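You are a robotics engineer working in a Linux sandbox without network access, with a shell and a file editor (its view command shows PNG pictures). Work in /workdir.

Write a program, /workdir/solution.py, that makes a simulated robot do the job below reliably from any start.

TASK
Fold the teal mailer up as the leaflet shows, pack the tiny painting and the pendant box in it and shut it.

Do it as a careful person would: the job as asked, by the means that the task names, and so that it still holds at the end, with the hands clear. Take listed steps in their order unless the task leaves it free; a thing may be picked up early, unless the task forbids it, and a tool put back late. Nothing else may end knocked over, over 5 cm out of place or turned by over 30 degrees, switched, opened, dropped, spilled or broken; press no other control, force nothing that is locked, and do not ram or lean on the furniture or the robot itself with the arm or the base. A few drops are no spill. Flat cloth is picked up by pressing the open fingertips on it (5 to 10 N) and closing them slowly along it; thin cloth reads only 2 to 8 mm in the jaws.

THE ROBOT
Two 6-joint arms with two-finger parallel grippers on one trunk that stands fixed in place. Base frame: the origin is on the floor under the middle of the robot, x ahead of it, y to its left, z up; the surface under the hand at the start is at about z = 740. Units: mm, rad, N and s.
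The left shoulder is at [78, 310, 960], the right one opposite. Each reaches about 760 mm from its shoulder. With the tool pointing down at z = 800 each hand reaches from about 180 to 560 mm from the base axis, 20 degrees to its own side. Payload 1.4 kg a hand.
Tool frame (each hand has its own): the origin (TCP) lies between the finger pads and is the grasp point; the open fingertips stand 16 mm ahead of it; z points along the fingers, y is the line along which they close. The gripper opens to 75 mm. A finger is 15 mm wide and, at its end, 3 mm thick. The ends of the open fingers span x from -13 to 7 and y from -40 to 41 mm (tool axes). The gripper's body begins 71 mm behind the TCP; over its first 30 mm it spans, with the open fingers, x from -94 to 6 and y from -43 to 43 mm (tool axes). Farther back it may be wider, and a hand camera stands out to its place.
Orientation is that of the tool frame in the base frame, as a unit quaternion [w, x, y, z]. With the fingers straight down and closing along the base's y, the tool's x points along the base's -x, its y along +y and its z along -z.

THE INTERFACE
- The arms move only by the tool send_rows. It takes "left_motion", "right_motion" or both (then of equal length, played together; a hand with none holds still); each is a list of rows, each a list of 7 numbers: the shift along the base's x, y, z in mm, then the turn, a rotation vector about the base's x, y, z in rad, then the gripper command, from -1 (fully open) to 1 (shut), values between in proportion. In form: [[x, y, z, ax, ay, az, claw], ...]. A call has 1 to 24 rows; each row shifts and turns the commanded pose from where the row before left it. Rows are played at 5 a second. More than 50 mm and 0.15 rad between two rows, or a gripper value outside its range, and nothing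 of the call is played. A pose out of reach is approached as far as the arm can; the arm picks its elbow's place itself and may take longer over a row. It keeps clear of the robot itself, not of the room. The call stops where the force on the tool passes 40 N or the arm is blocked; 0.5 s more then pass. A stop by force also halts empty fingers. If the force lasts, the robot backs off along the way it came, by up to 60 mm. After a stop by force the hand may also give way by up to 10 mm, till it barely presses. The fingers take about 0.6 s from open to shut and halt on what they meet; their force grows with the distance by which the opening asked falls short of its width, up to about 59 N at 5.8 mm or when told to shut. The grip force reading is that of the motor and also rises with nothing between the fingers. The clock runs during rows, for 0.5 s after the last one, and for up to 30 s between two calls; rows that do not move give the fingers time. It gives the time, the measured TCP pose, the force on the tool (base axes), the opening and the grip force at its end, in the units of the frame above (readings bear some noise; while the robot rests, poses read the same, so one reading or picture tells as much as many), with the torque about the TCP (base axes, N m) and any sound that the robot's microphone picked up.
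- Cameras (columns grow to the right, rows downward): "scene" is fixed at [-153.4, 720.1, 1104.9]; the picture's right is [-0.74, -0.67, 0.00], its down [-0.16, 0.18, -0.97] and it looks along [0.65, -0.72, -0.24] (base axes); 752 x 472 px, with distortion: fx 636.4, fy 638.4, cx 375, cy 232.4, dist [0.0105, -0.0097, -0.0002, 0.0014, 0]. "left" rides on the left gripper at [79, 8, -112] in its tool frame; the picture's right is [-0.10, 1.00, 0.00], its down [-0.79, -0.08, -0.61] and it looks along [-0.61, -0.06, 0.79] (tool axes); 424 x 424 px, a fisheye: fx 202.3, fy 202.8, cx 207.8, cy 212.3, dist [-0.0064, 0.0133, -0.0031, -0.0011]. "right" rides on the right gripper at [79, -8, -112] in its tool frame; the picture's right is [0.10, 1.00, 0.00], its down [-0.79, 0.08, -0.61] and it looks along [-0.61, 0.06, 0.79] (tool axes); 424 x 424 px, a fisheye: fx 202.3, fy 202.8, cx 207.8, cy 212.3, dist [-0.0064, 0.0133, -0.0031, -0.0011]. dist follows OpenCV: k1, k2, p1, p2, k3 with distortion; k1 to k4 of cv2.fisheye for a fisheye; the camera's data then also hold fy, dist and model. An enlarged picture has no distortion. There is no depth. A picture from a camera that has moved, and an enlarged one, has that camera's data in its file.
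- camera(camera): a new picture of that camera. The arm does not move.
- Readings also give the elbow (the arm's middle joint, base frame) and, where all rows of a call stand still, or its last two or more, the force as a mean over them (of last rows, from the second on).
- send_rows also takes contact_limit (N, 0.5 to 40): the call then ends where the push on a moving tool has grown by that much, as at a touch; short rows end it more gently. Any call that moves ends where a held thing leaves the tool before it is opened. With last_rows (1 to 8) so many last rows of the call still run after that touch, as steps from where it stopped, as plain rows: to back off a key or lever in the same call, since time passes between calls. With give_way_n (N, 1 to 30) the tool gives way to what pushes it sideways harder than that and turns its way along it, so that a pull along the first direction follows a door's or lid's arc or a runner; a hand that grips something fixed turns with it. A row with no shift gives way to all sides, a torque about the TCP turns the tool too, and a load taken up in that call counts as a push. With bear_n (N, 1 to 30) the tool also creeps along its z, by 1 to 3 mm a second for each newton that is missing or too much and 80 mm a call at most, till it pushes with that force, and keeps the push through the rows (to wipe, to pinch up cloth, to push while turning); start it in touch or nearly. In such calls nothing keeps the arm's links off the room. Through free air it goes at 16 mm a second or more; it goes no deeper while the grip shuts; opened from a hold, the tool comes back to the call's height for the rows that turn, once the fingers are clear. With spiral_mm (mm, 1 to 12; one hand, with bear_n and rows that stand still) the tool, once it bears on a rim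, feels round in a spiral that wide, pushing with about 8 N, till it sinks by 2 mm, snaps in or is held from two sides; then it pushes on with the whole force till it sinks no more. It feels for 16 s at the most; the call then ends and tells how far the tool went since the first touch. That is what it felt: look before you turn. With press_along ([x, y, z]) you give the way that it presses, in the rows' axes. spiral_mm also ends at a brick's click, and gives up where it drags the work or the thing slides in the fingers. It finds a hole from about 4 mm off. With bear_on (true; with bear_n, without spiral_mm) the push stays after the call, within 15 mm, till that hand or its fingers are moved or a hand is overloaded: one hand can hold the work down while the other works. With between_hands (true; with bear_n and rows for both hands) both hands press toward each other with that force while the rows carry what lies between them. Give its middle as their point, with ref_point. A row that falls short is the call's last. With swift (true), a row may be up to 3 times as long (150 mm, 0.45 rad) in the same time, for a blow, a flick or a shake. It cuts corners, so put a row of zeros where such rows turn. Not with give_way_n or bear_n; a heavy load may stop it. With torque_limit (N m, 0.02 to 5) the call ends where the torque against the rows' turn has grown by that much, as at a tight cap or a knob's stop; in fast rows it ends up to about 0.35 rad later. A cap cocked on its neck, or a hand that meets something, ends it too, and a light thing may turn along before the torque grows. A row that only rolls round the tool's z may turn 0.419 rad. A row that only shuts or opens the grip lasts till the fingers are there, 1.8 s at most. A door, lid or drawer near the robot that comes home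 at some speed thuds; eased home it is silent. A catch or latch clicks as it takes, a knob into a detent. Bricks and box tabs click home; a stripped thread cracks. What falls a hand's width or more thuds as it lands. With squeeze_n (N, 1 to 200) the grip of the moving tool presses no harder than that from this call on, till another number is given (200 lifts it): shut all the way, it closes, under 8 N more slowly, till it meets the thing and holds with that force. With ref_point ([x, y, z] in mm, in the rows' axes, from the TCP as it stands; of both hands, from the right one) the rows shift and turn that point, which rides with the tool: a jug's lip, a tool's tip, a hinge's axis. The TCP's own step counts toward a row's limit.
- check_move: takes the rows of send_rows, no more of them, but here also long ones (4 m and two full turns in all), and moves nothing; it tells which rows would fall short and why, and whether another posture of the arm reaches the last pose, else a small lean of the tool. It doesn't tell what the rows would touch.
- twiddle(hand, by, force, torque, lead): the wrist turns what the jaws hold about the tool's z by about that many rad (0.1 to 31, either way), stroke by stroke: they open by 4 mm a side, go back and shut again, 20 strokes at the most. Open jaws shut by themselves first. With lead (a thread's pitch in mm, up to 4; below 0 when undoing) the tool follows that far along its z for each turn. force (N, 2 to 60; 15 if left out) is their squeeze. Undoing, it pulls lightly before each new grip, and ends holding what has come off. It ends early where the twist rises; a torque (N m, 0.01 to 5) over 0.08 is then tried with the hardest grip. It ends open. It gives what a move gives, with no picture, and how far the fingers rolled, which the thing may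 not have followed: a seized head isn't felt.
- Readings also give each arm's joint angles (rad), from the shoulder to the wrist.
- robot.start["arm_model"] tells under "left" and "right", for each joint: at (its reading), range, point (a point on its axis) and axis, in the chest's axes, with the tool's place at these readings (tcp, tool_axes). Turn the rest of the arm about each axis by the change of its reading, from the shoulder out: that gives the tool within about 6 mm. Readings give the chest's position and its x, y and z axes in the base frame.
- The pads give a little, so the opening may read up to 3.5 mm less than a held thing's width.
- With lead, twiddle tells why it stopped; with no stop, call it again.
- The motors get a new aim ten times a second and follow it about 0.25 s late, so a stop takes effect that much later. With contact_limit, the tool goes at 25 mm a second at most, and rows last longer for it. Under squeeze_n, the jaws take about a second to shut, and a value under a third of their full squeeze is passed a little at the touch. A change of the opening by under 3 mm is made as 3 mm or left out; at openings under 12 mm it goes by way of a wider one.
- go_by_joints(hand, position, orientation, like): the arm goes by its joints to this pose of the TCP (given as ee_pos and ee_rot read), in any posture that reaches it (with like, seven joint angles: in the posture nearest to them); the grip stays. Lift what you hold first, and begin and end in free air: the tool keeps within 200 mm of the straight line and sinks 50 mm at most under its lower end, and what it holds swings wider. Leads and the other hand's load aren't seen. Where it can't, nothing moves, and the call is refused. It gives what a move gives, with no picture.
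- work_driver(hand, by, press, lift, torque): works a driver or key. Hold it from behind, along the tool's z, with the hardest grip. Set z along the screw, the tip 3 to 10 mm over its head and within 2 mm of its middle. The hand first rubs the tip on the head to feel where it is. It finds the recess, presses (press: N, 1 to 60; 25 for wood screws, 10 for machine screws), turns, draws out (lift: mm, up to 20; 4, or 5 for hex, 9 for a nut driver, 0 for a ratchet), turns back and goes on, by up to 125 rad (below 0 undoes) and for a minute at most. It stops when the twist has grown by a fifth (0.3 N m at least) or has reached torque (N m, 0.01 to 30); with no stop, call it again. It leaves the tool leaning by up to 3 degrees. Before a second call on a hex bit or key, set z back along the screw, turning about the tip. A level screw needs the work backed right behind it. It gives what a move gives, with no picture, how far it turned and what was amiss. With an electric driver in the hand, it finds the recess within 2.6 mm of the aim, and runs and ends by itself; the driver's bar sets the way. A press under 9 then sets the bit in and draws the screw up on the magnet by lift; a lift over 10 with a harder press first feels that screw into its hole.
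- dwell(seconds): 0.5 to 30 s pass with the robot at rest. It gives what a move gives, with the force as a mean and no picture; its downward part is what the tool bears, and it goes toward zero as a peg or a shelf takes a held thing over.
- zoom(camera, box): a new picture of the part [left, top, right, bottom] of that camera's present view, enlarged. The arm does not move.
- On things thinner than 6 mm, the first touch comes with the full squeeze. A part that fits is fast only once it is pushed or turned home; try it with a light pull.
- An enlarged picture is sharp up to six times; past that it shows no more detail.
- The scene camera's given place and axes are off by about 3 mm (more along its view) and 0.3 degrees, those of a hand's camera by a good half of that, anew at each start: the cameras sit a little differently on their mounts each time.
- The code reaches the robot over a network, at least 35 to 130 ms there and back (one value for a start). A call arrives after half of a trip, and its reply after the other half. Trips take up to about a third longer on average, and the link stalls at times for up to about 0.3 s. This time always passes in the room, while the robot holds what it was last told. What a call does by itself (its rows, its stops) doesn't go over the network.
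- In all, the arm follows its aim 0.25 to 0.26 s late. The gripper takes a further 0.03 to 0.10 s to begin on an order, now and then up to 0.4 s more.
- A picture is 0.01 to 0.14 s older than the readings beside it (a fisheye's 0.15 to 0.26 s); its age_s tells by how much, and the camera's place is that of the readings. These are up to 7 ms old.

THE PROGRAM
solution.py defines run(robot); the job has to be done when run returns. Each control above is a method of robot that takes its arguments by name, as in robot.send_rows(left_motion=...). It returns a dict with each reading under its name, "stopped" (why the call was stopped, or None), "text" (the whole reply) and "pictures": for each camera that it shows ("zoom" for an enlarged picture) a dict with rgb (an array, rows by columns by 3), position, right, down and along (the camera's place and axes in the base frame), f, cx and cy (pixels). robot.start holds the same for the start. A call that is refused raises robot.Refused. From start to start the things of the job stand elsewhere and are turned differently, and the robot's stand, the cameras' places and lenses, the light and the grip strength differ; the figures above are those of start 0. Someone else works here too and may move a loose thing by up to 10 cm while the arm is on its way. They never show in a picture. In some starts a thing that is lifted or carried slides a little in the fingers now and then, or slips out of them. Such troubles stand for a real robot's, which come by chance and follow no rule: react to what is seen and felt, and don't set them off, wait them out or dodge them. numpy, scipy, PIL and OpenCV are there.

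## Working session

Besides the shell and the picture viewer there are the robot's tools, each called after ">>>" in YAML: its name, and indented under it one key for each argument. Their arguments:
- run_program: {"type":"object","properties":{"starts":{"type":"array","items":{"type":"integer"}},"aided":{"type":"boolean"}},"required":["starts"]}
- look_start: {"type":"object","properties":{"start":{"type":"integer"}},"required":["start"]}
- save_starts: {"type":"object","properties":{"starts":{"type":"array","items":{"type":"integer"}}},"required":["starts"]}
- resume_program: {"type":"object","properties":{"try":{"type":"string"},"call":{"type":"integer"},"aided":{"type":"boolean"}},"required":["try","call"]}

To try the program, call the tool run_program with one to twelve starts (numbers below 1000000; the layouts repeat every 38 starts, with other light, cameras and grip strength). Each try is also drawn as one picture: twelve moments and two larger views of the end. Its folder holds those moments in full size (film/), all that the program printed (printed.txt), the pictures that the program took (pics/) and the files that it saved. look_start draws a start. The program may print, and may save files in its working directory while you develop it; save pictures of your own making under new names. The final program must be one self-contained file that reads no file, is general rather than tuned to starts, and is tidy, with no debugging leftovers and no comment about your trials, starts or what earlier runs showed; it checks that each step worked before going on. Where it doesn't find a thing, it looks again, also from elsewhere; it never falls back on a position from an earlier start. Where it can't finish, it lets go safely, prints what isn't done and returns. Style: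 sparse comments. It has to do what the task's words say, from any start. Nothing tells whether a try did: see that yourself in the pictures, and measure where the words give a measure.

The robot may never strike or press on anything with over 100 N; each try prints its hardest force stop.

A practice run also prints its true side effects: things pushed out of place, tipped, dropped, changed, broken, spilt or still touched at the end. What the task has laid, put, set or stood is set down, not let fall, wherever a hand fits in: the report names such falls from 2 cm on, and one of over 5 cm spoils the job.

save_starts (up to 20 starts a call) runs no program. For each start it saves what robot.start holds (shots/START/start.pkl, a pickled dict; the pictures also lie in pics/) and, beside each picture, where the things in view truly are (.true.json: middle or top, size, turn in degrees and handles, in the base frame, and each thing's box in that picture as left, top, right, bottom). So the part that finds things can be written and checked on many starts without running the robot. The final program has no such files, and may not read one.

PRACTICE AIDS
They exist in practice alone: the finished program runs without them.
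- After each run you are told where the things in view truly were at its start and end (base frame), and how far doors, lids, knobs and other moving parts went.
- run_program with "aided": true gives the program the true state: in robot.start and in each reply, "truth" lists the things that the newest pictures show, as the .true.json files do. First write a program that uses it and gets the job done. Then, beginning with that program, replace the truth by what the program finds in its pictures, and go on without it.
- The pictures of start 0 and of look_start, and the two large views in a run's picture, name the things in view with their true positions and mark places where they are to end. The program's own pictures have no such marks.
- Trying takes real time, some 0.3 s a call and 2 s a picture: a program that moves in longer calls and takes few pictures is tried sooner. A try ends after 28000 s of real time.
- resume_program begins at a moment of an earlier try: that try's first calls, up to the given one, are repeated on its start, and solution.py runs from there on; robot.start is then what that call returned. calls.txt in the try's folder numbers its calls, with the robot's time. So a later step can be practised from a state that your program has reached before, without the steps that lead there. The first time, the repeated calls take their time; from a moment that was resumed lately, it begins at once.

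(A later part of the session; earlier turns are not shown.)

```bash
cd /workdir && cat dev/steps.py
```

```text
from lab import *
OTHER={'left':'right','right':'left'}
HAND={1:'right',-1:'left'}
def mir(s): return (lambda u,v,z=0: np.array([s*u,v,z],float)),(lambda horn,az=0,tilt=0: pose(horn,az,tilt) if s>0 else pose(180-horn,180-az,tilt))
def hold(L,h,p,R,w=0,F=9,z=110):
    L.swing(h,(p[0],p[1],z),R,w); L.go(h,(p[0],p[1],18),R,w,n=5); L.go(h,(p[0],p[1],5),R,w,F=(0,0,-F),n=4,tag='hold')
def unhold(L,h,z=110):
    p=L.at(h); R=L.B.T@L.b.arm[h].goal()[1]; L.go(h,(p[0],p[1],z),R,L.b.arm[h].w)
def flick(L,h,R,F=6):
    b=L.b; o=OTHER[h]; n=V; e=270.3*V; side=np.sign(R[:,1]@n); w=75; R=rv(np.radians(5)*np.cross(Z,n))@R
    L.swing(h,e+9*n+40*Z,R,w,side=side); L.go(h,e+9*n+12*Z,R,w,side=side,n=3)
    L.go(h,e+8*n,R,w,-.7*Z,side,n=3); L.go(h,e,R,w,-2*n-.5*Z,side,n=3)
    F0=b.arm[o].force
    b.play({h:b.line(h,*L.wp(h,e,R,w,-.7*F*n-.5*Z,side),n=3),o:b.line(o,F=F0+L.B@n*F*.35,n=3)}); L.show(h,'edge'); L.show(o)
    P=[]
    for z in [.3,.6,1,1.5,2,3,4.5,7,10,14,19,25,*range(32,113,8)]:
        v=np.interp(z,[0,12,32,52,72,83,93,102,112],[270.3,269.8,267.3,262.5,255.8,251.8,245.8,239,230]); t=np.radians(z*.18); d=n*np.cos(t)+Z*np.sin(t)
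        P.append(L.wp(h,(0,v,z),R,w,-F*min(1,.7+z/60)*d,side))
    b.play({h:P}); L.show(h,'flick'); L.look('held',(0,150,50))
    p=L.at(h); b.play({h:b.line(h,*L.wp(h,p+8*n+8*Z,R,w,side=side),n=3),o:b.line(o,F=F0,n=3)})
    L.go(h,e+20*n+p[2]*Z,R,w,side=side,n=3); L.look('free',(0,150,50),follow=True)
def both(L,goals,**kw):
    b=L.b; P={h:b.line(h,*L.wp(h,*g),**kw) for h,g in goals.items()}; n=max(map(len,P.values())); kw['n']=n
    b.play({h:b.line(h,*L.wp(h,*g),**kw) for h,g in goals.items()})
def lean_for(h,tips,R,want=0.2):
    for t in range(0,60,4):
        d=np.mean(tips,0)-[60,300*SIDE[h],0]; Q=pose(0,np.degrees(np.arctan2(-d[1],-d[0])),t)@pose(0).T
        if all(ik(h,p-Q@r@[0,0,16],Q@r)[1]>want for p,r in zip(tips,R)): break
    return Q
def drag(L,spots,c,yaw,F=2,sq=3,horn=90):
    b=L.b; c0,y0=L.c[:2].copy(),L.yaw; yaw=y0+(yaw-y0+180)%360-180; n=int(max(np.linalg.norm(c-c0)/10,abs(yaw-y0)/3))+1
    S={h:np.array([*spots[h],0.]) for h in HANDS}; N={h:unit(S[h]-S[OTHER[h]]) for h in HANDS}
    T=[(np.array([*(c0+(c-c0)*t),740]),Rz(y0+(yaw-y0)*t)) for t in np.arange(n+1)/n]
    Q={h:lean_for(h,[o+B@(S[h]+10*N[h])+z*Z for o,B in T for z in(0,70)],[B@pose(horn) for o,B in T for z in(0,70)]) for h in HANDS}
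    def wp(h,i,out,z,F=np.zeros(3)):
        o,B=T[i]; R=Q[h]@B@pose(horn); return o+B@(S[h]+out*N[h])+z*Z-R@[0,0,16],R,0,F
    def go(i,out,z,f,sq,n):
        G={h:wp(h,i,out,z,-f*Z-sq*T[i][1]@N[h]) for h in HANDS}; n=max(len(b.line(h,*G[h],n=n)) for h in HANDS); b.play({h:b.line(h,*G[h],n=n) for h in HANDS})
    b.play({h:b.arcline(h,*wp(h,0,16,60)[:3]) for h in HANDS}); go(0,16,12,0,0,3); go(0,15,0,F/2,0,3); go(0,3,0,F,sq,4)
    b.play({h:[wp(h,i,3,0,-F*Z-sq*T[i][1]@N[h]+F*unit(wp(h,i,3,0)[0]-wp(h,i-1,3,0)[0])) for i in range(1,n+1)] for h in HANDS})
    L.place(c,yaw); L.show('left','dragged'); L.show('right','dragged')
    go(n,16,5,0,0,2); go(n,16,60,0,0,2)
    L.peek('left','dragged',True)
V=np.array([0,1.,0]); U=np.array([1.,0,0])
def path(L,h,pts,R,w=0,side=0,step=12,tag=''):
    b=L.b; P=[]; st=None
    for i,p in enumerate(pts):
        P+=b.line(h,*L.wp(h,p,R[i] if isinstance(R,list) else R,w[i] if isinstance(w,list) else w,side=side),step=step,start=st); st=P[-1]
    ok=b.play({h:P}); L.show(h,tag); return ok
def about(n,r,a,off,u=0,hinge=54):
    """point at radius r on a wall bent by a (outward direction n), off outside it"""
    d=n*np.cos(np.radians(a))+Z*np.sin(np.radians(a)); m=n*np.sin(np.radians(a))-Z*np.cos(np.radians(a))
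    return hinge*n+1.5*Z+r*d+off*m+u*U
def back_wall(L,s):
    """s=+1: lid to the robot's right (yaw 180)"""
    h,o=HAND[s],HAND[-s]; b=L.b; X,O=mir(s)
    hold(L,o,X(0,-20),O(180,-85,55),F=10,z=60)
    flick(L,h,O(180))
    R=O(180,90,55); R2=O(180,90,68)
    L.go(h,X(0,295,25),R,0); L.go(h,X(0,290,7),R,0,n=3); L.go(h,X(0,255,7),R,0,n=3)
    path(L,h,[X(0,245,35),X(0,225,80),X(0,195,118),X(0,165,105)],[R,R2,R2,R2],step=20); L.look('lid up',(0,100,50))
    path(L,h,[X(0,128,42),about(V,74,24,4)],R2,step=20); L.look('in',(0,100,50))
    A=np.arange(28,147,6); Rs=[O(180,90,np.interp(a,[30,140],[68,15])) for a in A]
    P=[about(V,np.interp(a,[28,60],[74,52]),a,4) for a in A]
    path(L,h,P[:6],Rs[:6],step=20); L.look('58'); path(L,h,P[6:12],Rs[6:12],step=20); L.look('94')
    path(L,h,P[12:],Rs[12:],tag='over'); L.look('over')
    L.go(h,about(V,52,146,4),Rs[-1],0,F=(0,-3,-4),n=4); L.look('pressed'); b.take(L.robot.dwell(seconds=15))
    path(L,h,P[:3:-3]+[X(0,140,35),X(0,230,50)],Rs[:3:-3]+[R,R],step=25); L.look('back done',(0,60,80),follow=True)
def turned(c,axis,deg,p,R):
    Q=rv(np.radians(deg)*np.asarray(axis,float)); return c+Q@(p-c),Q@R
def front_wall(L,s):
    h,o=HAND[s],HAND[-s]; b=L.b; X,O=mir(s)
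    unhold(L,o,60); Ro=O(180,-90,55); L.go(o,X(-30,-150,40),Ro,0)
    p=box.spot(L.A,'tuck',0,270.3-28); R=O(180,0,35)
    L.go(h,X(40,200,240),O(180,40,40),60); L.go(h,p+X(40,0,60),R,60); L.go(h,p,R,60,n=4); L.go(h,p,R,0,n=3,squeeze_n=25,tag='pinch')
    G=[turned(54*V,U,-a,p,R) for a in np.arange(0,25,3)]
    path(L,h,[g[0] for g in G],[g[1] for g in G],tag='tilt'); L.look('tilted')
    L.go(o,X(-30,-135,6),Ro,0,n=3); L.go(o,X(-30,-101,3),Ro,0,n=4)
    path(L,h,[g[0] for g in G[:2:-1]],[g[1] for g in G[:2:-1]]); p,R=G[3]
    L.go(h,p,R,60,n=3); L.go(h,p+X(40,0,60),R,60); L.go(h,X(190,40,240),O(180,0,35),0); L.look('let go')
    L.go(h,X(170,10,130),O(180,-5,35),0)
    hold(L,h,X(5,12),O(180,-5,35),z=70,F=16); L.look('held')
    A=np.arange(8,143,4); N=lambda a:about(-V,47,a,0)-about(-V,47,a,1); F0=b.arm[h].force; g=b.arm[h].goal()
    P=[about(-V,47,a,4,-25*s) for a in A]; F=[N(a)*np.interp(a,[8,25,125,140],[1.5,3,2.5,5]) for a in A]
    for sl in(slice(0,14),slice(14,24),slice(24,None)):
        b.play({o:[L.wp(o,p,Ro,0,f) for p,f in zip(P[sl],F[sl])],h:[(*g,0,F0-L.B@V*f[1]*.5) for f in F[sl]]}); L.show(o,'over'); L.show(h); L.look('over')
    b.take(L.robot.dwell(seconds=15))
    b.play({o:[L.wp(o,p,Ro,0) for p in P[:10:-4]+[X(-25,-110,60)]],h:[(*g,0,F0)]}); L.go(o,X(0,-230,120),O(180,-90,30),0); unhold(L,h,100); L.look('front done',follow=True)
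def grip_front(L,h,u,R):
    p=box.spot(L.A,'front',u,-54-32)
    L.go(h,p+45*Z,R,40); L.go(h,p,R,40,n=4); L.go(h,p,R,0,n=3,squeeze_n=45,tag='grip'); return p
def turn(L,s,c):
    h=HAND[s]; b=L.b; X,O=mir(s); R=O(180,0,40); p=grip_front(L,h,35*s,R)
    c0,y0=L.c[:2].copy(),L.yaw; dy=(-90-y0+180)%360-180; P=[]
    for t in np.arange(1,25)/24: L.place(c0+(c-c0)*t,y0+dy*t); P.append(L.wp(h,p+3*Z,R))
    b.play({h:P}); L.look('turned')
def upright(L,s,F=6):
    """hand s grips the front wall and holds it upright"""
    X,O=mir(s); L.go(HAND[s],X(35,-54,33),O(180,0,40),0,F=(0,0,-F),n=3,tag='upright'); L.look('upright',follow=True)
def ears(L,s):
    h=HAND[s]; b=L.b; X,O=mir(s)
    for sv,az in((1,(5,-40)),(-1,(-45,-15))):
        A=np.arange(-15,150,8); hinge=X(85,sv*(54 if sv<0 else 58),20); Rs=[O(z+90,z,55) for z in np.interp(A,[0,135],az)]
        P=[hinge+34*X(np.cos(a),-sv*np.sin(a))+6*X(np.sin(a),sv*np.cos(a)) for a in np.radians(A)]
        L.go(h,P[0]+X(70,0,45),Rs[0],0); L.go(h,P[0],Rs[0],0,n=3)
        path(L,h,P,Rs,tag='ear'); L.look('ear'); b.take(L.robot.dwell(seconds=10))
        path(L,h,P[:8:-3]+[P[8]+X(60,0,30)],Rs[:8:-3]+[Rs[8]]); L.look('ear done',follow=True)
def lean2(s,out,front): return pose(0,90-90*s,out)@pose(0).T@pose(90,-90,front)
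def side_up(L,s,v0=-15):
    h,o=HAND[s],HAND[-s]; b=L.b; X,O=mir(s); g=b.arm[o].goal(); F0=b.arm[o].force
    R=lean2(s,50,10); L.go(h,X(245,v0,70),R,0); L.go(h,X(240,v0,14),R,0,n=3)
    b.move(o,g[0]+45*Z,F=np.zeros(3),n=4); L.look('lifted')
    L.go(h,X(190,v0,16),R,0,n=3)
    A=np.arange(20,93,6); P=[about(s*U,102,a,5,hinge=88.3)+v0*V for a in A]; Rs=[lean2(s,np.interp(a,[20,90],[50,40]),np.interp(a,[20,70],[10,35])) for a in A]
    b.play({o:b.line(o,g[0],F=F0,n=4),h:b.line(h,*L.wp(h,P[0],Rs[0]),n=4)}); L.look('side 20')
    path(L,h,P[:7],Rs[:7],tag='56'); L.look('side 56'); path(L,h,P[7:],Rs[7:],tag='92'); L.look('side 92')
def side_roll(L,s,v0=-10):
    h,o=HAND[s],HAND[-s]; b=L.b; X,O=mir(s)
    def at(r,z,al,w,F=(0,0)):
        R=lean2(s,al,35); return L.wp(h,X(r,v0,z),R,w,X(F[0],0,F[1]),side=np.sign(R[:,1]@X(-1,0)))
    B=np.radians(np.arange(0,91,7.5))
    P=[at(85-40*np.sin(a)+4*np.cos(a),60+40*np.cos(a)+4*np.sin(a),40-19*a/1.57,min(52,a*80),(-2*np.cos(a),-2*np.sin(a))) for a in B]
    b.play({h:P[:7]}); L.show(h,'45'); L.look('roll 45'); b.play({h:P[7:]}); L.show(h,'90'); L.look('roll 90')
def straddle(L,s,r,z,al,w,F=(0,0),v0=-10):
    X,O=mir(s); R=lean2(s,al,35); return L.wp(HAND[s],X(r,v0,z),R,w,X(F[0],0,F[1]),side=np.sign(R[:,1]@X(-1,0)))
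def through(L,s,keys,step=8,tag='',**kw):
    h=HAND[s]; P=[]; st=None
    for k in keys:
        g=straddle(L,s,*k); P+=L.b.line(h,*g,step=step,start=st); st=P[-1]
    L.b.play({h:P},**kw); L.show(h,tag); L.look(tag)
def side_back(L,s):
    L.b.take(L.robot.dwell(seconds=4)); through(L,s,[(65,100,30,52),(150,125,40,52)],20,'back off')
def side_down(L,s):
    L.look('',follow=True)
    through(L,s,[(165,125,40,52),(165,88,40,52)],25,'ready')
    through(L,s,[(120,92,40,52),(85,90,35,52),(60,78,30,52,(0,-.5)),(45,64,21,52,(0,-1))],tag='90')
    through(L,s,[(47,55,17,50,(0,-1))],3,'100'); through(L,s,[(48,46,13,49,(0,-1))],3,'110'); through(L,s,[(52,20,0,42,(0,-1))],5,'down')
def release(L,h,d):
    p=L.at(h); R=L.B.T@L.b.arm[h].goal()[1]; L.go(h,p,R,30,n=3); L.go(h,p+d,R,30)
def brace(L,s):
    h=HAND[s]; b=L.b; X,O=mir(s); R=O(180,0,62)
    L.go(h,X(170,50,100),R,75); L.go(h,X(150,50,66),R,75); L.go(h,X(84,50,63),R,75,n=5,tag='in'); L.look('in')
    L.go(h,X(81,16,62),R,75,F=(0,-1.5,0),n=6,tag='upright'); L.look('upright')
    L.go(h,X(81,16,52),R,75,F=(0,-1.5,-8),n=4,tag='braced'); L.look('braced'); L.peek(h)
def latch(L,s,v0=-10):
    h=HAND[s]; b=L.b; X,O=mir(s); R=lean2(s,0,35)
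    L.go(h,X(83,v0,20),R,14,n=4); L.look('14'); L.go(h,X(85,v0,20),R,0,n=3,squeeze_n=30,tag='pinch'); L.look('pinched'); L.peek(h)
    L.go(h,X(80,v0,20),R,30,n=3,tag='open'); L.look('open')
def take_front(L,s):
    X,O=mir(s); L.look('free',follow=True); L.go(HAND[s],X(100,-70,130),O(180,0,40),40); L.A={'front':81}|L.A; grip_front(L,HAND[s],35*s,O(180,0,40)); upright(L,s)
def leave_front(L,s):
    X,O=mir(s); release(L,HAND[s],X(40,0,70)); L.go(HAND[s],X(200,-60,130),O(180,0,40),0)
def root(L,s):
    through(L,s,[(50,22,0,44),(50,50,10,44),(62,62,25,34),(73,64,35,22)],6,'root')
    through(L,s,[(73,56,35,22,(0,-6))],2,'press'); L.b.take(L.robot.dwell(seconds=6)); L.look('pressed')
    through(L,s,[(62,50,20,32,(0,-1)),(56,36,8,38,(0,-1)),(60,20,0,34,(0,-1))],5,'down')
def soft_leave(L,s):
    h=HAND[s]; o=HAND[-s]; X,O=mir(s); b=L.b
    b.move(o,F=L.B@[0,-1,-4],n=3); L.show(o); p,R=b.arm[h].pose(); b.move(h,p,F=np.zeros(3),n=3); L.show(h); L.look('relaxed')
    b.move(h,w=20,n=4); L.look('opened'); b.move(h,p+60*Z,w=20); L.go(h,X(200,-70,150),O(180,0,40),0); L.look('left')
def latch2(L,s,v0=-10):
    h=HAND[s]; b=L.b; X,O=mir(s); R=lean2(s,0,35)
    L.go(h,X(81,v0,20),R,18,n=3); L.look('18'); R=lean2(s,6,35)
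    L.go(h,X(79,v0,10),R,22,n=3,tag='low'); L.look('low')
    L.go(h,X(85,v0,10),R,0,n=8,squeeze_n=7,tag='light'); L.look('light'); log(b.r[h+'_grasp_force'])
    L.go(h,X(85,v0,10),R,0,n=4,squeeze_n=14,tag='14'); L.look('14 N'); log(b.r[h+'_grasp_force'])
    L.go(h,X(85,v0,10),R,0,n=4,squeeze_n=22,tag='22'); L.look('22 N'); log(b.r[h+'_grasp_force'])
    L.go(h,X(85,v0,9),R,0,F=(0,0,-12),n=5,tag='drag'); L.look('drag')
    L.go(h,X(85,v0,8),R,0,F=(0,0,-22),n=5,tag='drag'); L.look('drag')
    L.go(h,X(85,v0,8),R,0,n=4); L.go(h,X(80,v0,14),R,30,n=4,tag='open'); L.look('open')
def latch3(L,s,v0=-10):
    h=HAND[s]; o=HAND[-s]; b=L.b; X,O=mir(s); R=lean2(s,0,35)
    L.go(h,X(81,v0,20),R,18,n=3); L.look('18'); R=lean2(s,6,35)
    L.go(h,X(79,v0,10),R,22,n=3,tag='low'); L.look('low')
    L.go(h,X(82,v0,12),lean2(s,0,35),36,n=3); L.go(h,X(82,v0-20,90),lean2(s,0,35),36,n=3); L.look('one away',follow=True)
    L.go(o,X(-82,16,66),mir(-s)[1](180,0,62),75,n=3); L.go(o,X(-82,46,66),mir(-s)[1](180,0,62),75,n=3); L.go(o,X(-190,46,100),mir(-s)[1](180,0,62),75,n=3); L.look('both away',follow=True)
    R=pose(90,-90,25); L.go(h,X(84,-5,85),R,0,n=3); L.go(h,X(84,-5,66),R,0,n=3); L.peek(h)
    for f in(4,9,14): L.go(h,X(84,-5,61),R,0,F=(0,0,-f),n=3,tag='press'); L.look('press %d'%f)
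    L.go(h,X(84,-5,90),R,0,n=4); L.look('up',follow=True)
    L.go(h,X(84,-10,90),R,30,n=3); L.go(h,X(84,-10,10),lean2(s,-3,30),30,n=3); L.go(h,X(85,-10,10),lean2(s,-3,30),0,n=6,squeeze_n=15,tag='pinch'); L.look('pinch')
    L.go(h,X(84,-10,12),lean2(s,-3,30),30,n=3); L.go(h,X(84,-20,100),lean2(s,0,30),30,n=3); L.look('end',follow=True)
def close_up(L,h,P,half=35):
    p,R=L.b.arm[h].pose(); L.truth(hand_zoom(L.b,h,R.T@(L.W(P)-p),half),'close')
def seat(L,s):
    h=HAND[s]; o=HAND[-s]; b=L.b; X,O=mir(s); Xo,Oo=mir(-s); R=lean2(s,-3,28); Ro=Oo(180,15,55)
    L.go(o,Xo(190,120,110),Ro,0); L.go(o,Xo(55,85,80),Ro,0)
    L.go(h,X(84,2,90),R,26,n=3); L.go(h,X(84,2,8),R,26,n=3); L.go(h,X(84,2,4),R,26,F=(0,0,-6),n=3,tag='hold'); L.look('hold')
    for v in(68,62,57): L.go(o,Xo(55,v,80),Ro,0,n=3,tag='push'); L.look('push')
    L.go(h,X(85,2,8),R,26,n=3); L.look('lifted'); L.go(h,X(85,2,8),R,0,n=6,squeeze_n=4,tag='pinch'); L.look('pinch'); log(b.r['text'][-200:])
    L.go(h,X(85,2,4),R,0,F=(0,0,-6),n=4,tag='drag'); L.look('drag')
    L.go(h,X(85,2,6),R,26,n=6,tag='open'); L.look('open')
    L.go(o,Xo(55,90,80),Ro,0,n=3); L.look('free')
def brace2(L,s):
    h=HAND[s]; b=L.b; X,O=mir(s); R=O(180,0,62)
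    L.go(h,X(170,0,110),R,75); L.go(h,X(78,2,76),R,75,n=3); L.go(h,X(78,2,62),R,75,F=(0,0,-5),n=4,tag='on'); L.look('on')
    L.go(h,X(78,0,57),R,56,F=(0,0,-6),n=6,tag='56'); L.look('56')
    L.go(h,X(78,0,53),R,36,F=(0,0,-7),n=6,tag='36'); L.look('36',follow=True)
def latch4(L,s,v0=-10):
    h=HAND[s]; b=L.b; X,O=mir(s); R=lean2(s,-2,35)
    through(L,s,[(55,6,-2,42,(0,-2))],4,'floor'); through(L,s,[(62,6,-2,30,(0,-1))],3,'closing',squeeze_n=40)
    L.go(h,X(85,v0,6),R,0,F=(0,0,-1),n=8,tag='pinch'); L.look('pinch')
    L.go(h,X(85,v0,6),R,0,n=4,squeeze_n=4,tag='light'); L.look('light')
    L.go(h,X(85,v0,8),R,24,n=4,tag='open'); L.look('open')
    L.go(h,X(85,v0-20,90),R,24,n=4); L.look('out')
def press_strip(L,s):
    h=HAND[s]; b=L.b; X,O=mir(s); L.look('',follow=True)
    R=pose(90,-90,25); L.go(h,X(84,-5,85),R,0,n=3); L.go(h,X(84,-5,66),R,0,n=3)
    for f in(3,10,18): L.go(h,X(84,-5,62),R,0,F=(0,0,-f),n=3,tag='press'); L.look('press %d'%f)
    L.go(h,X(84,-5,90),R,0,n=4); L.look('up',follow=True)
def unbrace(L,s):
    h=HAND[s]; X,O=mir(s); R=O(180,0,62); L.go(h,X(78,0,54),R,36,n=3); L.go(h,X(80,-3,72),R,36,n=3); L.go(h,X(150,-20,120),O(180,0,45),36); L.look('unbraced',follow=True)
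def inspect(L,s):
    h,o=HAND[s],HAND[-s]; X,O=mir(s); Oo=mir(-s)[1]; L.go(h,X(200,-60,140),O(180,0,30),30)
    L.go(o,X(-150,-40,150),Oo(180,0,30),75); L.go(o,X(-10,-30,120),Oo(180,0,10),75); L.go(o,X(20,-28,75),Oo(180,0,10),75); close_up(L,o,X(80,-28,4),30)
def press2(L,s):
    h=HAND[s]; b=L.b; X,O=mir(s); R=O(180,-15,55)
    L.go(h,X(95,-20,100),R,0); L.go(h,X(73,-5,72),R,0,n=3)
    for f in(5,12): L.go(h,X(73,-5,61),R,0,F=(0,0,-f),n=4,tag='press'); L.look('press %d'%f)
    L.go(h,X(73,-5,64),R,0,n=3); L.go(h,X(90,-20,100),R,0,n=3); L.look('up',follow=True)
def hold_wall(L,s):
    h=HAND[s]; X,O=mir(s); R=lean2(s,0,35); p=X(85,-8,25)
    L.go(h,X(85,-30,95),R,34); L.go(h,X(85,-8,50),R,34,n=3); L.go(h,p,R,34,n=3); L.go(h,p,R,0,n=4,squeeze_n=30,tag='hold'); L.go(h,p,R,0,F=(0,0,-6),n=3); L.look('held',follow=True); return p,R
def side_up2(L,s,p,Ro,v0=-15):
    h,o=HAND[s],HAND[-s]; b=L.b; X,O=mir(s)
    R=lean2(s,50,10); L.go(h,X(245,v0,70),R,0); L.go(h,X(240,v0,14),R,0,n=3)
    G=[turned(X(-90,0,0),-s*V,a,p,Ro) for a in(0,3,6,9,12)]
    b.play({o:[L.wp(o,*g,0,(0,0,-2)) for g in G]}); L.look('lifted')
    L.go(h,X(190,v0,16),R,0,n=3)
    A=np.arange(20,93,6); P=[about(s*U,102,a,5,hinge=88.3)+v0*V for a in A]; Rs=[lean2(s,np.interp(a,[20,90],[50,40]),np.interp(a,[20,70],[10,35])) for a in A]
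    b.play({o:[L.wp(o,*g,0,(0,0,-6)) for g in G[::-1]],h:b.line(h,*L.wp(h,P[0],Rs[0]),n=5)}); L.look('side 20',follow=True)
    path(L,h,P,Rs,tag='92'); L.look('side 92')
def side_rest(L,s):
    through(L,s,[(47,55,17,50,(0,-1))],3,'100'); through(L,s,[(48,46,13,49,(0,-1))],3,'110'); through(L,s,[(52,20,0,42,(0,-1))],5,'down')
def let_wall(L,s):
    h=HAND[s]; b=L.b; X,O=mir(s); p,R=b.arm[h].pose(); b.move(h,p,n=3); b.move(h,w=30,n=4); L.go(h,X(85,-30,95),lean2(s,0,35),30); L.go(h,X(170,-60,130),O(180,0,40),30); L.look('let go',follow=True)
def on_lid(l,lam,off=0,u=0):
    """point l along the lid (leaning in by lam), off outside it"""
    a=np.radians(lam); return np.array([u,54-l*np.sin(a)+off*np.cos(a),60.5+l*np.cos(a)+off*np.sin(a)])
def lid_back(L,s,to=-38):
    h=HAND[s]; b=L.b; X,O=mir(s); R=pose(90,-90,58)
    L.go(h,X(120,-60,150),pose(90,-90,40),0); L.go(h,X(25,5,140),R,0)
    path(L,h,[on_lid(82,a,-3,20*s) for a in np.arange(15,to-1,-6)],R,tag='lid back'); L.look('lid back'); b.take(L.robot.dwell(seconds=5))
    L.go(h,X(25,5,140),R,0); L.go(h,X(200,-40,150),lean2(s,30,20),0); L.look('lid free',follow=True)
def roll(L,s,v0=-10):
    h=HAND[s]; b=L.b; B=np.radians(np.arange(0,91,7.5))
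    P=[straddle(L,s,85-38*np.sin(a)+4*np.cos(a),60+38*np.cos(a)+4*np.sin(a),40-19*a/1.57,min(66,a*100),(-1.5*np.cos(a),-1.5*np.sin(a))) for a in B]
    b.play({h:P}); L.show(h,'90'); L.look('roll 90')
    through(L,s,[(47,60,19,52,(0,-1))],3,'95')
def frame(z,horn):
    z=unit(z); x=-unit(horn); return np.stack([x,np.cross(z,x),z],1)
def tuck_pose(s,lam,tau,k=0,r=20,u=56):
    a=np.radians(lam+tau); t=np.array([0,-np.sin(a),np.cos(a)]); k=np.radians(k)
    return on_lid(104.5,lam)+r*t+s*u*U,frame(-s*U*np.cos(k)-t*np.sin(k),t*np.cos(k)-s*U*np.sin(k))
def wing_pose(s,lam,phi,k=25,d=26,l=66):
    a,f,k=np.radians([lam,phi,k]); e=np.array([0,-np.sin(a),np.cos(a)]); m=np.array([0,-np.cos(a),-np.sin(a)]); t=s*U*np.cos(f)+m*np.sin(f)
    return on_lid(l,lam,u=77*s)+d*t,frame(-e*np.cos(k)-t*np.sin(k),e*np.sin(k)-t*np.cos(k))
def tip_pose(s,lam,th,k=20,r=24,u=35):
    a=np.radians(th); t=np.array([0,-np.sin(a),np.cos(a)]); k=np.radians(k)
    return on_lid(104.5,lam)+r*t+s*u*U,frame(-t*np.cos(k)-s*U*np.sin(k),-s*U*np.cos(k)+t*np.sin(k))
def grip(g,out=0,w=0,F=(0,0,0)): return g[0]-out*g[1][:,2],g[1],w,F
def wing(s,lam,phi,**kw): return grip(wing_pose(s,lam,phi,50,24,58),**kw)
def rows(L,P,tag='',**kw):
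    L.b.play({h:[L.wp(h,*g) for g in G] for h,G in P.items()},**kw)
    for h in P: L.show(h,tag)
def wings(L):
    b=L.b; D=(0,0,-2)
    both(L,{HAND[s]:(mir(s)[0](185,-10,150),mir(s)[1](180,0,50),40) for s in(1,-1)})
    both(L,{HAND[s]:wing(s,0,0,out=65,w=40) for s in(1,-1)}); both(L,{HAND[s]:wing(s,0,0,w=40) for s in(1,-1)},n=4)
    both(L,{HAND[s]:wing(s,0,0) for s in(1,-1)},n=1); L.look('pinched')
    f0={1:0,-1:0}
    for f1 in({1:20,-1:105},{1:105,-1:45},{1:58,-1:58}):
        rows(L,{HAND[s]:[wing(s,0,f,F=D) for f in np.linspace(f0[s],f1[s],16 if max(f1.values())>60 else 8)] for s in(1,-1)},'wings'); L.look('wings'); f0=f1
        if max(f1.values())>60: b.take(L.robot.dwell(seconds=6))
def tuck(L,s):
    b=L.b; h,o=HAND[s],HAND[-s]
    L.go(h,*wing(s,0,58,w=30),n=3); L.go(h,*wing(s,0,58,w=30,out=70))
    L.go(o,*wing(-s,15,58),n=3); L.look('one wing')
    L.go(h,*grip(tip_pose(s,15,15),65,40)); L.go(h,*grip(tip_pose(s,15,15),0,40),n=4); L.go(h,*grip(tip_pose(s,15,15)),n=3); L.look('tuck held')
    T=[(15-37*t,15+65*t) for t in np.linspace(0,1,16)]
    rows(L,{h:[grip(tip_pose(s,*t)) for t in T],o:[wing(-s,t[0],58) for t in T]},'tuck'); L.look('tuck'); b.take(L.robot.dwell(seconds=8))
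    T=[(-22+34*t,80-8*t) for t in np.linspace(0,1,8)]
    rows(L,{h:[grip(tip_pose(s,*t)) for t in T],o:[wing(-s,t[0],58) for t in T]},'tuck back')
    L.go(h,*grip(tip_pose(s,*T[-1]),0,30),n=3); L.go(h,*grip(tip_pose(s,*T[-1]),55,30),n=3); L.go(h,mir(s)[0](170,-30,190),mir(s)[1](150,-20,55),30); L.look('tuck free')
    rows(L,{o:[wing(-s,a,58,F=(0,0,-3)) for a in(16,20,24,27)]},'lid'); L.look('lid'); b.take(L.robot.dwell(seconds=4))
    L.go(o,*wing(-s,15,58),n=3); L.go(o,*wing(-s,15,58,w=30),n=3); L.go(o,*wing(-s,15,58,w=30,out=70)); L.look('free',follow=True)
def fork(s,u,v,z,w,F=(0,0),al=56,az=-15):
    """u of the lower fingertip, v and z of the upper one"""
    X,O=mir(s); a=O(90,az,al)[:,2]; y=unit(np.cross(a,V)); R=frame(a,V-a*(a@V)); sd=np.sign(-R[2,1]); d=sd*w*R[:,1]; return X(u,v+d[1],z+d[2]),R,w,X(F[0],0,F[1]),sd
def wings_in(L):
    b=L.b; lam=L.A.get('lid',0)+L.A.get('back',90)-90; c=on_lid(104.5,lam)
    def at(s,a,u=75,F=(-2,-2)): c=on_lid(104.5,a); return fork(s,u,c[1]-np.interp(a,[10,50],[14,-3]),c[2]+np.interp(a,[3,20],[8,3]),np.interp(a,[20,52],[75,55]),F)
    both(L,{HAND[s]:fork(s,150,c[1]-14,c[2]+30,75) for s in(1,-1)}); both(L,{HAND[s]:fork(s,104,c[1]-14,c[2]+28,75) for s in(1,-1)},step=12); L.look('above')
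    rows(L,{HAND[s]:[at(s,a,104,(0,-2)) for a in np.linspace(lam,18,7)] for s in(1,-1)},'on'); L.look('on')
    rows(L,{HAND[s]:[at(s,18,u,(-2*(104-u)/29,-2)) for u in np.linspace(100,75,7)] for s in(1,-1)},'in'); L.look('in')
    for A in([21,24,27],[30,33,36,39],[42,45,48,51]):
        rows(L,{HAND[s]:[at(s,a) for a in A] for s in(1,-1)},'lid %d'%A[-1]); L.look('lid %d'%A[-1])
def on_tuck(lam,tau,r,off,u):
    a=np.radians(lam+tau); return on_lid(104.5,lam,u=u)+r*np.array([0,-np.sin(a),np.cos(a)])+off*np.array([0,np.cos(a),np.sin(a)])*np.array([1,1,1])
def vee(s,lam,tau,r,be,F=(0,0),up=0,wide=0,g=22):
    be,g,a=np.radians([be,g,lam]); y=np.array([0,np.cos(be),np.sin(be)]); z0=np.cross(y,U); n=np.array([0,np.cos(a),np.sin(a)])
    f=on_tuck(lam,tau,r,2,8*s); w=(on_lid(0,lam,2)-f)@n/(y@n)
    return f+w/2*y-(2+up)*z0,frame(z0*np.cos(g)-s*U*np.sin(g),-s*U*np.cos(g)-z0*np.sin(g)),min(75,w+wide),(0,*F)
def tuck_in(L,s):
    b=L.b; h,o=HAND[s],HAND[-s]; X,O=mir(s); Xo,Oo=mir(-s)
    b.play({HAND[k]:b.line(HAND[k],b.arm[HAND[k]].goal()[0]+L.B@(k*22*U)-4*Z,F=-1.5*Z,n=4) for k in(1,-1)}); L.look('wings free',follow=True); lam=L.A['lid']
    p,R=b.arm[h].goal(); b.move(h,p+12*Z+L.B@(s*55*U),n=3); L.go(h,X(110,-15,175),vee(s,44,62,32,0)[1],70)
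    L.go(h,*vee(s,44,62,32,0,up=40,wide=10)); L.look('above'); L.go(h,*vee(s,45,62,32,0,(0,-1.5)),n=4,tag='vee'); L.look('vee')
    p,R=b.arm[o].goal(); b.move(o,p+10*Z+L.B@(-s*60*U),n=3); L.look('one hand',follow=True); Ro=Oo(90,-10,55)
    L.go(o,Xo(125,-10,85),Ro,0); L.go(o,Xo(83,-10,72),Ro,0,n=3); L.go(o,Xo(83,-10,64),Ro,0,F=(0,0,-8),n=4,tag='on wall'); L.look('on wall',follow=True)
    def step(T,tag):
        rows(L,{h:[vee(s,a,t,np.interp(a,[58,68],[36,28]),np.interp(a,[48,68],[0,22]),(np.interp(t,[62,110],[0,1.5]),-np.interp(t,[62,110],[1.5,4]))) for a,t in T]},tag); L.look(tag)
    step(zip(np.linspace(45,47,7),np.linspace(62,90,7)),'90'); step(zip(np.linspace(47,50,6),np.linspace(95,118,6)),'118')
    step([(a,118) for a in np.linspace(52,60,5)],'60'); step([(a,116) for a in(62,64,66,68,70)],'70')
    L.go(h,*vee(s,70,116,28,22,wide=30),n=3); L.go(h,*vee(s,70,116,28,22,up=45,wide=30),n=3); L.look('let go')
    L.go(o,Xo(83,-10,66),Ro,0,n=3); L.go(o,Xo(150,-10,100),Ro,0); L.look('free',follow=True); R=O(180,-20,35)
    L.go(h,on_lid(85,65,25),R,0); rows(L,{h:[(on_lid(85,a,3),R,0,(0,0,-np.interp(a,[70,90],[2,8]))) for a in np.arange(66,93,3)]},'shut'); L.look('shut'); b.take(L.robot.dwell(seconds=15))
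    L.go(h,X(30,-30,120),R,0,n=4); L.look('free'); b.take(L.robot.dwell(seconds=15)); L.look('later')
```

```bash
cd /workdir && cat dev/lab.py dev/motion.py; cat v/sol_063.py; ls /tmp/*.py; ls dev v
```

```text
from motion import *
import box
def pose(horn,az=0,tilt=0):
    a=np.radians(az); return rv(np.radians(tilt)*np.array([-np.sin(a),np.cos(a),0]))@Rz(horn)@DOWN
def pol(a): a=np.radians(a); return np.array([np.cos(a),np.sin(a),0])
Z=np.array([0,0,1.])
class Lab:
    def __init__(s,robot):
        s.robot=robot; s.b=Bot(robot); s.A={}; s.snaps=[]; s.tip={h:np.array([0,0,16.]) for h in HANDS}
        c,yaw,_=mailer(robot.start); s.place(c,yaw)
    def place(s,c,yaw): s.c=np.array([c[0],c[1],740.]); s.yaw=yaw; s.B=Rz(yaw)
    def W(s,p): return s.c+s.B@np.asarray(p,float)
    def wp(s,h,p,R,w=0,F=(0,0,0),side=0):
        """side: which finger's inner tip is placed at p (tool y sign), 0 the middle"""
        s.tip[h]=np.array([0,side*w/2,16.]); R=s.B@R
        return s.W(p)-R@s.tip[h],R,w,s.B@np.asarray(F,float)
    def go(s,h,p,R,w=0,F=(0,0,0),side=0,tag='',**kw):
        ok=s.b.move(h,*s.wp(h,p,R,w,F,side),**kw); s.show(h,tag); return ok
    def swing(s,h,p,R,w=0,side=0):
        s.b.play({h:s.b.arcline(h,*s.wp(h,p,R,w,side=side)[:3])})
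    def at(s,h):
        p,R=s.b.arm[h].pose(); return s.B.T@(p+R@s.tip[h]-s.c)
    def show(s,h,tag=''):
        a=s.b.arm[h]; p,R=a.pose(); g,Rg=a.goal()
        log(s.robot.n,tag,h[0],s.at(h),'err',s.B.T@(p+R@s.tip[h]-g-Rg@s.tip[h]),'F',s.B.T@np.array(s.b.r[h+'_wrist_force']),'w',a.width)
    def truth(s,r,tag='',follow=False):
        A={box.TRUE[k]:v for k,v in angles(r).items()}; s.A.update(A); m=mailer(r)
        log(s.robot.n,'   ',tag,m and (m[0],m[1],m[2]),' '.join('%s=%.0f'%(k,v) for k,v in sorted(A.items()) if abs(v)>1.5))
        if follow and m: s.place(m[0],m[1])
        c,B=(np.array([*m[0][:2],740.]),Rz(m[1])) if m else (s.c,s.B)
        s.snaps.append(('%d %s'%(s.robot.n,tag),dict(s.A),{h:(B.T@(a.pose()[0]-c),B.T@a.pose()[1],a.width) for h,a in s.b.arm.items()})); pickle.dump(s.snaps,open('snaps.pkl','wb'))
        return A
    def look(s,tag='',p=(0,30,40),size=480,follow=False):
        return s.truth(s.b.zoom_at(s.W(p),size),tag,follow)
    def peek(s,h,tag='',follow=False):
        s.b.pic(h); return s.truth(s.b.seen,tag,follow)
def start5(robot):
    L=Lab(robot); b=L.b
    b.arm['right'].off=np.radians([0.53,-0.13,0.38,-0.44,1.56,-2.19]); b.arm['left'].off=np.radians([0.02,0.46,-0.53,1.17,1.21,-1.81])
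    return L
import numpy as np, pickle, sys
from scipy.spatial.transform import Rotation as Rot
import kin
from kin import fk, ik, SIDE, DOWN
from cam import *
np.set_printoptions(precision=1,suppress=True,linewidth=170)
HANDS=('left','right')
def rv(v): return Rot.from_rotvec(np.asarray(v,float)).as_matrix()
def Rz(d): return kin.rz(np.radians(d))
def Ry(d): return kin.ry(np.radians(d))
def Rx(d): return kin.rx(np.radians(d))
def logR(R): return Rot.from_matrix(R).as_rotvec()
def q2R(q): return Rot.from_quat([q[1],q[2],q[3],q[0]]).as_matrix()
def unit(v): v=np.asarray(v,float); return v/np.linalg.norm(v)
LOG=None
def log(*a):
    global LOG
    if LOG is None: LOG=open('log.txt','w')
    print(*a,file=LOG,flush=True)
def jac(h,q):
    p,R=fk(h,q); J=np.zeros((6,6))
    for i in range(6):
        d=np.zeros(6); d[i]=1e-5; p2,R2=fk(h,q+d); J[:3,i]=(p2-p)/1e-5; J[3:,i]=logR(R2@R.T)/1e-5
    return J
KP=np.array([80,80,80,10,10,10.])
def band(h,q):
    sh,el,w4,W,R4,p,R=kin.chain(h,q); reach=np.hypot(*(W-sh)[:2])
    return np.radians([0.45,np.clip(1.05+(reach-265)*0.0031,0.7,1.8),0.85,0.6,0.75,0.68])
class Arm:
    def __init__(s,h,r):
        s.h=h; s.off=np.zeros(6); s.q=kin.joints(r,h); s.sent=(np.array(r[h+'_ee_pos'],float),q2R(r[h+'_ee_rot']))
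        s.way=np.zeros(6); s.bias=np.radians([0,-0.1,-0.3,0,0,0]); s.aim=s.q.copy(); s.width=r[h+'_gripper_width']; s.force=np.zeros(3); s.w=s.width
    def offset(s): return s.off+np.radians([-0.23,0,0,0,0,0])*s.way
    def pose(s): return fk(s.h,s.q+s.offset())
    def goal(s): return fk(s.h,s.aim+s.off)
    def command(s,aim,force):
        d=aim-s.aim; s.way=np.clip(s.way+d/np.radians(0.12),-1,1); s.aim=aim
        q=aim+s.bias+s.way*(band(s.h,aim)+np.radians([0.23,0,0,0,0,0]))
        if np.any(force): q=q+jac(s.h,aim)[:3].T@force/1000/KP
        return q
    def row(s,q,width):
        p,R=fk(s.h,q); p0,R0=s.sent; s.sent=(p,R); s.qc=q
        return [*(p-p0),*logR(R@R0.T),np.clip(1-2*width/75,-1,1)]
class Bot:
    def __init__(s,robot):
        s.robot=robot; s.r=robot.start; s.arm={h:Arm(h,s.r) for h in HANDS}; s.calls=0; s.trace=[]
    def take(s,r):
        s.r=r; s.calls+=1
        for h,a in s.arm.items(): a.q=kin.joints(r,h); a.width=r[h+'_gripper_width']
    legacy=0
    def send(s,rows,depth=0,**kw):
        n=len(next(iter(rows.values()))); out={h:[] for h in rows}
        for i in range(n):
            k=int(max(max(np.linalg.norm(R[i][:3])/49,np.linalg.norm(R[i][3:6])/0.148) for R in rows.values()))+1
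            for h,R in rows.items(): out[h]+=[[float(x/k) for x in R[i][:6]]+[float(R[i][6])]]*k
        n=len(next(iter(out.values())))
        for i in range(0,n,24):
            s.take(s.robot.send_rows(**{h+'_motion':R[i:i+24] for h,R in out.items()},**kw))
            for l in s.r.get('text','').splitlines():
                if l.strip() and not l.startswith(('stops so far','time','left_','right_','chest','left joints','right joints')): log(s.robot.n,'TEXT',l[:170])
                for h in rows:
                    if l.startswith(h+' hand out of reach') and i+24>=n: a=s.arm[h]; a.sent=fk(h,a.q+a.qc-a.aim)
            if s.r['stopped']:
                log('STOP',s.r['stopped'])
                for h,a in s.arm.items():
                    a.sent=fk(h,a.q)
                    if s.robot.n<=s.legacy and h in rows: a.aim=a.q.copy(); a.way[:]=0
                if s.robot.n>s.legacy and 'left the tool' in s.r['stopped'] and depth<2:
                    s.send({h:[a.row(a.qc,a.w)] for h,a in s.arm.items()},depth+1,**kw)
                return False
        return True
    def play(s,paths,**kw):
        """paths: hand -> list of (p, R, width, force), one a row"""
        n=max(len(P) for P in paths.values()); rows={}
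        for h,P in paths.items():
            a=s.arm[h]; rows[h]=[]
            for p,R,w,F in list(P)+[P[-1]]*(n-len(P)):
                q,m=ik(h,p,R)
                if m<0.0: raise RuntimeError('out of reach %s %s %s %.2f'%(h,p,np.degrees(q),m))
                a.margin=min(getattr(a,'margin',9),m)
                a.force=np.asarray(F,float); a.w=w; rows[h].append(a.row(a.command(q-a.off,a.force),w))
        return s.send(rows,**kw)
    def line(s,h,p=None,R=None,w=None,F=None,step=25,turn=0.1,n=1,start=None):
        a=s.arm[h]; p0,R0,w0,F0=start or (*a.goal(),a.w,a.force)
        p=p0 if p is None else np.asarray(p,float); R=R0 if R is None else R; w=w0 if w is None else w; F=np.zeros(3) if F is None else np.asarray(F,float)
        r=logR(R@R0.T); n=int(max(n,np.ceil(np.linalg.norm(p-p0)/step),np.ceil(np.linalg.norm(r)/turn)))
        return [(p0+(p-p0)*t,rv(r*t)@R0,w0+(w-w0)*t,F0+(F-F0)*t) for t in np.arange(1,n+1)/n]
    def arcline(s,h,p,R,w=None,step=35,turn=0.13,n=1):
        a=s.arm[h]; q0=a.aim+a.off; q1,m=ik(h,p,R); w=a.w if w is None else w
        if m<0.01: raise RuntimeError('out of reach %s %s %s %.2f'%(h,p,np.degrees(q1),m))
        P=[fk(h,q0+(q1-q0)*t) for t in np.linspace(0,1,9)]
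        n=int(max(n,np.ceil(8*max(max(np.linalg.norm(x[0]-y[0])/step,np.linalg.norm(logR(x[1]@y[1].T))/turn) for x,y in zip(P,P[1:])))))
        return [(*fk(h,q0+(q1-q0)*t),w,np.zeros(3)) for t in np.arange(1,n+1)/n]
    def move(s,h,p=None,R=None,w=None,F=None,step=25,turn=0.1,n=1,**kw):
        return s.play({h:s.line(h,p,R,w,F,step,turn,n)},**kw)
    def settle(s,h,tol=1.0,tries=4):
        a=s.arm[h]
        for _ in range(tries):
            e=a.aim-a.q; J=jac(h,a.q); d=J@e
            if np.linalg.norm(d[:3])<tol and np.linalg.norm(d[3:])<0.015: break
            act=np.abs(e)*np.maximum(np.linalg.norm(J[:3],axis=0),80)>tol/2
            B=band(h,a.aim); q=a.qc.copy()
            same=np.sign(e)==np.sign(a.way)
            q=np.where(act,np.where(same,a.qc+0.8*e,a.aim+a.bias+np.sign(e)*B*0.9),a.qc); a.way=np.where(act,np.sign(e),a.way)
            s.send({h:[a.row(q,a.w)]})
    def show(s,h,tag='',frame=None):
        a=s.arm[h]; p,R=a.pose(); g,Rg=a.goal()
        log(s.calls,tag,h[0],'p',p if frame is None else frame(p,R),'err',p-g,'rot',np.degrees(logR(R@Rg.T)),'F',np.array(s.r[h+'_wrist_force']),'w',a.width)
    def pic(s,cam):
        r=s.robot.camera(camera=cam); s.calls+=1; s.seen=r; return r['pictures'][cam]
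    def zoom_at(s,P,size,cam='scene'):
        p=s.robot.start['pictures'][cam] if 'scene' in s.robot.start['pictures'] else s.pic('scene'); c=project(p,P); d=np.linalg.norm(P-p['position']); w=size/d*p['f']/2
        b=[c[0]-w,c[1]-w*.63,c[0]+w,c[1]+w*.63]; s.calls+=1
        s.seen=s.robot.zoom(camera=cam,box=[int(np.clip(x,0,m)) for x,m in zip(b,(752,472,752,472))]); return s.seen
def angles(r):
    return {t['name'][12:]:t['now'] for t in r.get('truth',[]) if 'now' in t}
def mailer(r):
    for t in r.get('truth',[]):
        if t['name']=='teal mailer': return t['centre'],t['yaw'],t['tilt']
def hand_zoom(b,h,P,half=36):
    s=SIDE[h]; Rc=np.array([[-0.10*s,0.995,0],[-0.79,-0.08*s,-0.61],[-0.61,-0.06*s,0.79]]).T
    p=dict(f=202.3,fy=202.8,cx=207.8,cy=212.3,model='fisheye',dist=[0,0,0,0])
    q=lens(p,(np.array(P,float)-[79,8*s,-112])@Rc); b.calls+=1
    b.seen=b.robot.zoom(camera=h,box=[int(q[0]-half),int(q[1]-half),int(q[0]+half),int(q[1]+half)]); return b.seen
import sys; sys.path.insert(0,'/workdir/dev')
from steps import *; import harness
def main(robot):
    L=start5(robot); b=L.b
    drag(L,{'left':(-134.7,78),'right':(134.7,78)},np.array([385,20]),-145)
    drag(L,{'left':(0,-102.5),'right':(0,270.3)},np.array([395,70]),180,horn=180)
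    back_wall(L,1); L.A={'back':81,'lid':12}|L.A
    front_wall(L,1); L.A={'front':81}|L.A
    turn(L,1,np.array([410,0])); upright(L,1); ears(L,-1)
    release(L,'right',np.array([60,0,70])); L.go('right',(200,-60,120),pose(180,0,40),0); L.look('free',follow=True); L.A={'front':81}|L.A
    X,O=mir(-1); L.go('left',X(100,-60,110),O(180,0,40),40); grip_front(L,'left',-35,O(180,0,40)); upright(L,-1); ears(L,1)
    side_up(L,1); side_roll(L,1); side_back(L,1); leave_front(L,-1); L.look('free',follow=True); brace2(L,-1); side_down(L,1); latch4(L,1); press_strip(L,1); unbrace(L,-1); press2(L,1)
    p,R=hold_wall(L,1); q=L.W(p),L.B@R; lid_back(L,-1); side_up2(L,-1,L.B.T@(q[0]-L.c),L.B.T@q[1]); roll(L,-1)
    if L.A.get('outerL',90)<85 and L.b.seen.get('truth'): return
    side_rest(L,-1); latch4(L,-1); let_wall(L,1); press2(L,-1)
    wings(L); tuck(L,1); wings_in(L); tuck_in(L,1)
run=harness.wrap(main)
/tmp/cal1.py
/tmp/cal2.py
/tmp/cal3.py
/tmp/cal4.py
/tmp/cal5.py
/tmp/cal6.py
/tmp/cal7.py
/tmp/cal8.py
/tmp/design.py
/tmp/t1.py
/tmp/tr.py
dev:
__pycache__
box.py
cam.py
draw.py
harness.py
hook.py
kin.py
lab.py
model.py
motion.py
rb.py
resume.json
steps.py
track.py

v:
a.png
b.png
c.png
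f0.png
f1.png
f2.png
f3.png
m0.png
m1.png
sol_056.py
sol_063.py
sol_main.py
steps_063.py
steps_keep.py
```

```bash
cd /tmp && cat cal8.py; echo ------; cat tr.py; echo -----; head -60 cal7.py
```

```text
import numpy as np,pickle,sys
from scipy.optimize import minimize
np.set_printoptions(precision=2,suppress=True,linewidth=200)
data=[d for d in pickle.load(open('/tmp/lin.pkl','rb')) if d['k']!='48']
def fit(groups,mean,verbose=True):
    K=[np.array([sum(d['G'][n]@d['G'][n].T for n in g) for g in groups]+[d['C'],d['Q']]) for d in data]
    def f(ls,out=False):
        v=np.exp(2*ls); nll=0; g=np.zeros(len(v)); Si=[]; A=np.eye(len(mean))/np.array([2 if n[:3] in('bas','len','lat') else .7 for n in mean])**2; b=np.zeros(len(mean)); Fs=[]
        for d,k in zip(data,K):
            S=np.tensordot(v,k,1)+d['NB']; sc=1/np.sqrt(np.diag(S)); L=np.linalg.cholesky(S*sc*sc[:,None]); I=np.linalg.inv(S*sc*sc[:,None])*sc*sc[:,None]; Si.append(I); nll+=np.log(np.diag(L)).sum()-np.log(sc).sum()
            F=np.hstack([d['G'][n] for n in mean]); Fs.append(F); A+=F.T@I@F; b+=F.T@I@d['y']
        m=np.linalg.solve(A,b); loo=[]
        for d,k,I,F in zip(data,K,Si,Fs):
            r=d['y']-F@m; a=I@r; nll+=.5*r@a; g+=v*np.tensordot(k,I-np.outer(a,a),2)
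            if out: loo+=[np.linalg.solve(I[i:i+6,i:i+6],a[i:i+6])[:3] for i in range(6,len(a),6)]
        if out: return m,np.sqrt(np.diag(np.linalg.inv(A))),np.sqrt(np.mean(np.square(loo),0))
        return nll,g
    x0=np.log([1. for g in groups]+[.5,.05]); r=minimize(f,x0,jac=True,method='L-BFGS-B',bounds=[(-5,3)]*len(x0)); m,sd,loo=f(r.x,True); print('nll',round(r.fun),'loo',loo)
    if verbose:
        print('  ',' '.join('%s=%.2f'%(g[0],np.exp(l)) for g,l in zip(groups+[['C'],['Q']],r.x))); print('  ',' '.join('%s=%.2f(%.2f)'%x for x in zip(mean,m,sd)))
way=['way%d'%j for j in range(1,7)]; aff=['lena'+a+b for a in 'xyz' for b in 'xyz']; rw=['rwx','rwy','rwz']; base=['basex','basey','basez']; lm=['lenmx','lenmy','lenmz']
o=[['off1','off2','off3'],['off4','off5','off6'],['mt'],['mr']]
fit(o,way,False); fit(o+[[b] for b in base],way+base,False)
fit(o+[[b] for b in base+rw],way+base+rw+['off2','off3','off4']+lm)
fit(o+[[b] for b in base+rw]+[aff],way+base+rw+['off2','off3','off4']+aff+lm)
fit(o+[[b] for b in base+rw]+[aff],way+base+rw+['off2','off3','off4']+aff+lm+['sgn5','sgn6','tau2','tau3','tau4','tau5'])
------
import sys; sys.path[:0]=['/workdir/dev','/workdir']
from src import *; import pickle,glob
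np.set_printoptions(precision=2,suppress=True,linewidth=200)
for d in sorted(glob.glob('/workdir/runs/064_*')):
    T=pickle.load(open(d+'/track.pkl','rb'))
    for h,side in(('left',1),('right',-1)):
        A=np.array([t[h] for t in T]); aim,cmd,way,q=A.transpose(1,0,2); e=np.degrees(cmd-q); B=[];S=[]
        for j in range(6):
            m=np.abs(way[:,j])>.99; M=np.c_[way[m,j],np.ones(m.sum())]; c=np.linalg.lstsq(M,e[m,j],rcond=None)[0]; B.append(c); S.append(np.std(e[m,j]-M@c))
        B=np.array(B); err=np.array([forward(side,a)[0]-forward(side,b)[0] for a,b in zip(q-BACKLASH*way,aim)])
        print(d[-2:],h[0],'band',B[:,0],'bias',B[:,1],'sd',np.array(S),'tip',err.mean(0).round(1),err.std(0).round(1))
-----
import sys; sys.path[:0]=['/workdir/dev','/workdir']
from src import *; import pickle
np.set_printoptions(precision=1,suppress=True,linewidth=200)
D=pickle.load(open('/tmp/cal.pkl','rb'))
for k,h,side in [('47','left',1),('38','right',-1),('42','left',1),('40','left',1)]:
    t,M=D[k]['mounts'][h]; print(k,h)
    for r in D[k]['rows'][3:]:
        if r['arm']!=h: continue
        R=r['A']@M.T; p=r['o']-R@t; pg,Rg=forward(side,r['q']); w=np.degrees(rotvec(R@Rg.T))
        print('  tip',pg.round(0),'z',Rg[:,2],'err',p-pg,'tool',Rg.T@(p-pg),'rot',w,'wrist err',p-R@WRIST_TO_TIP-pg+Rg@WRIST_TO_TIP)
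```

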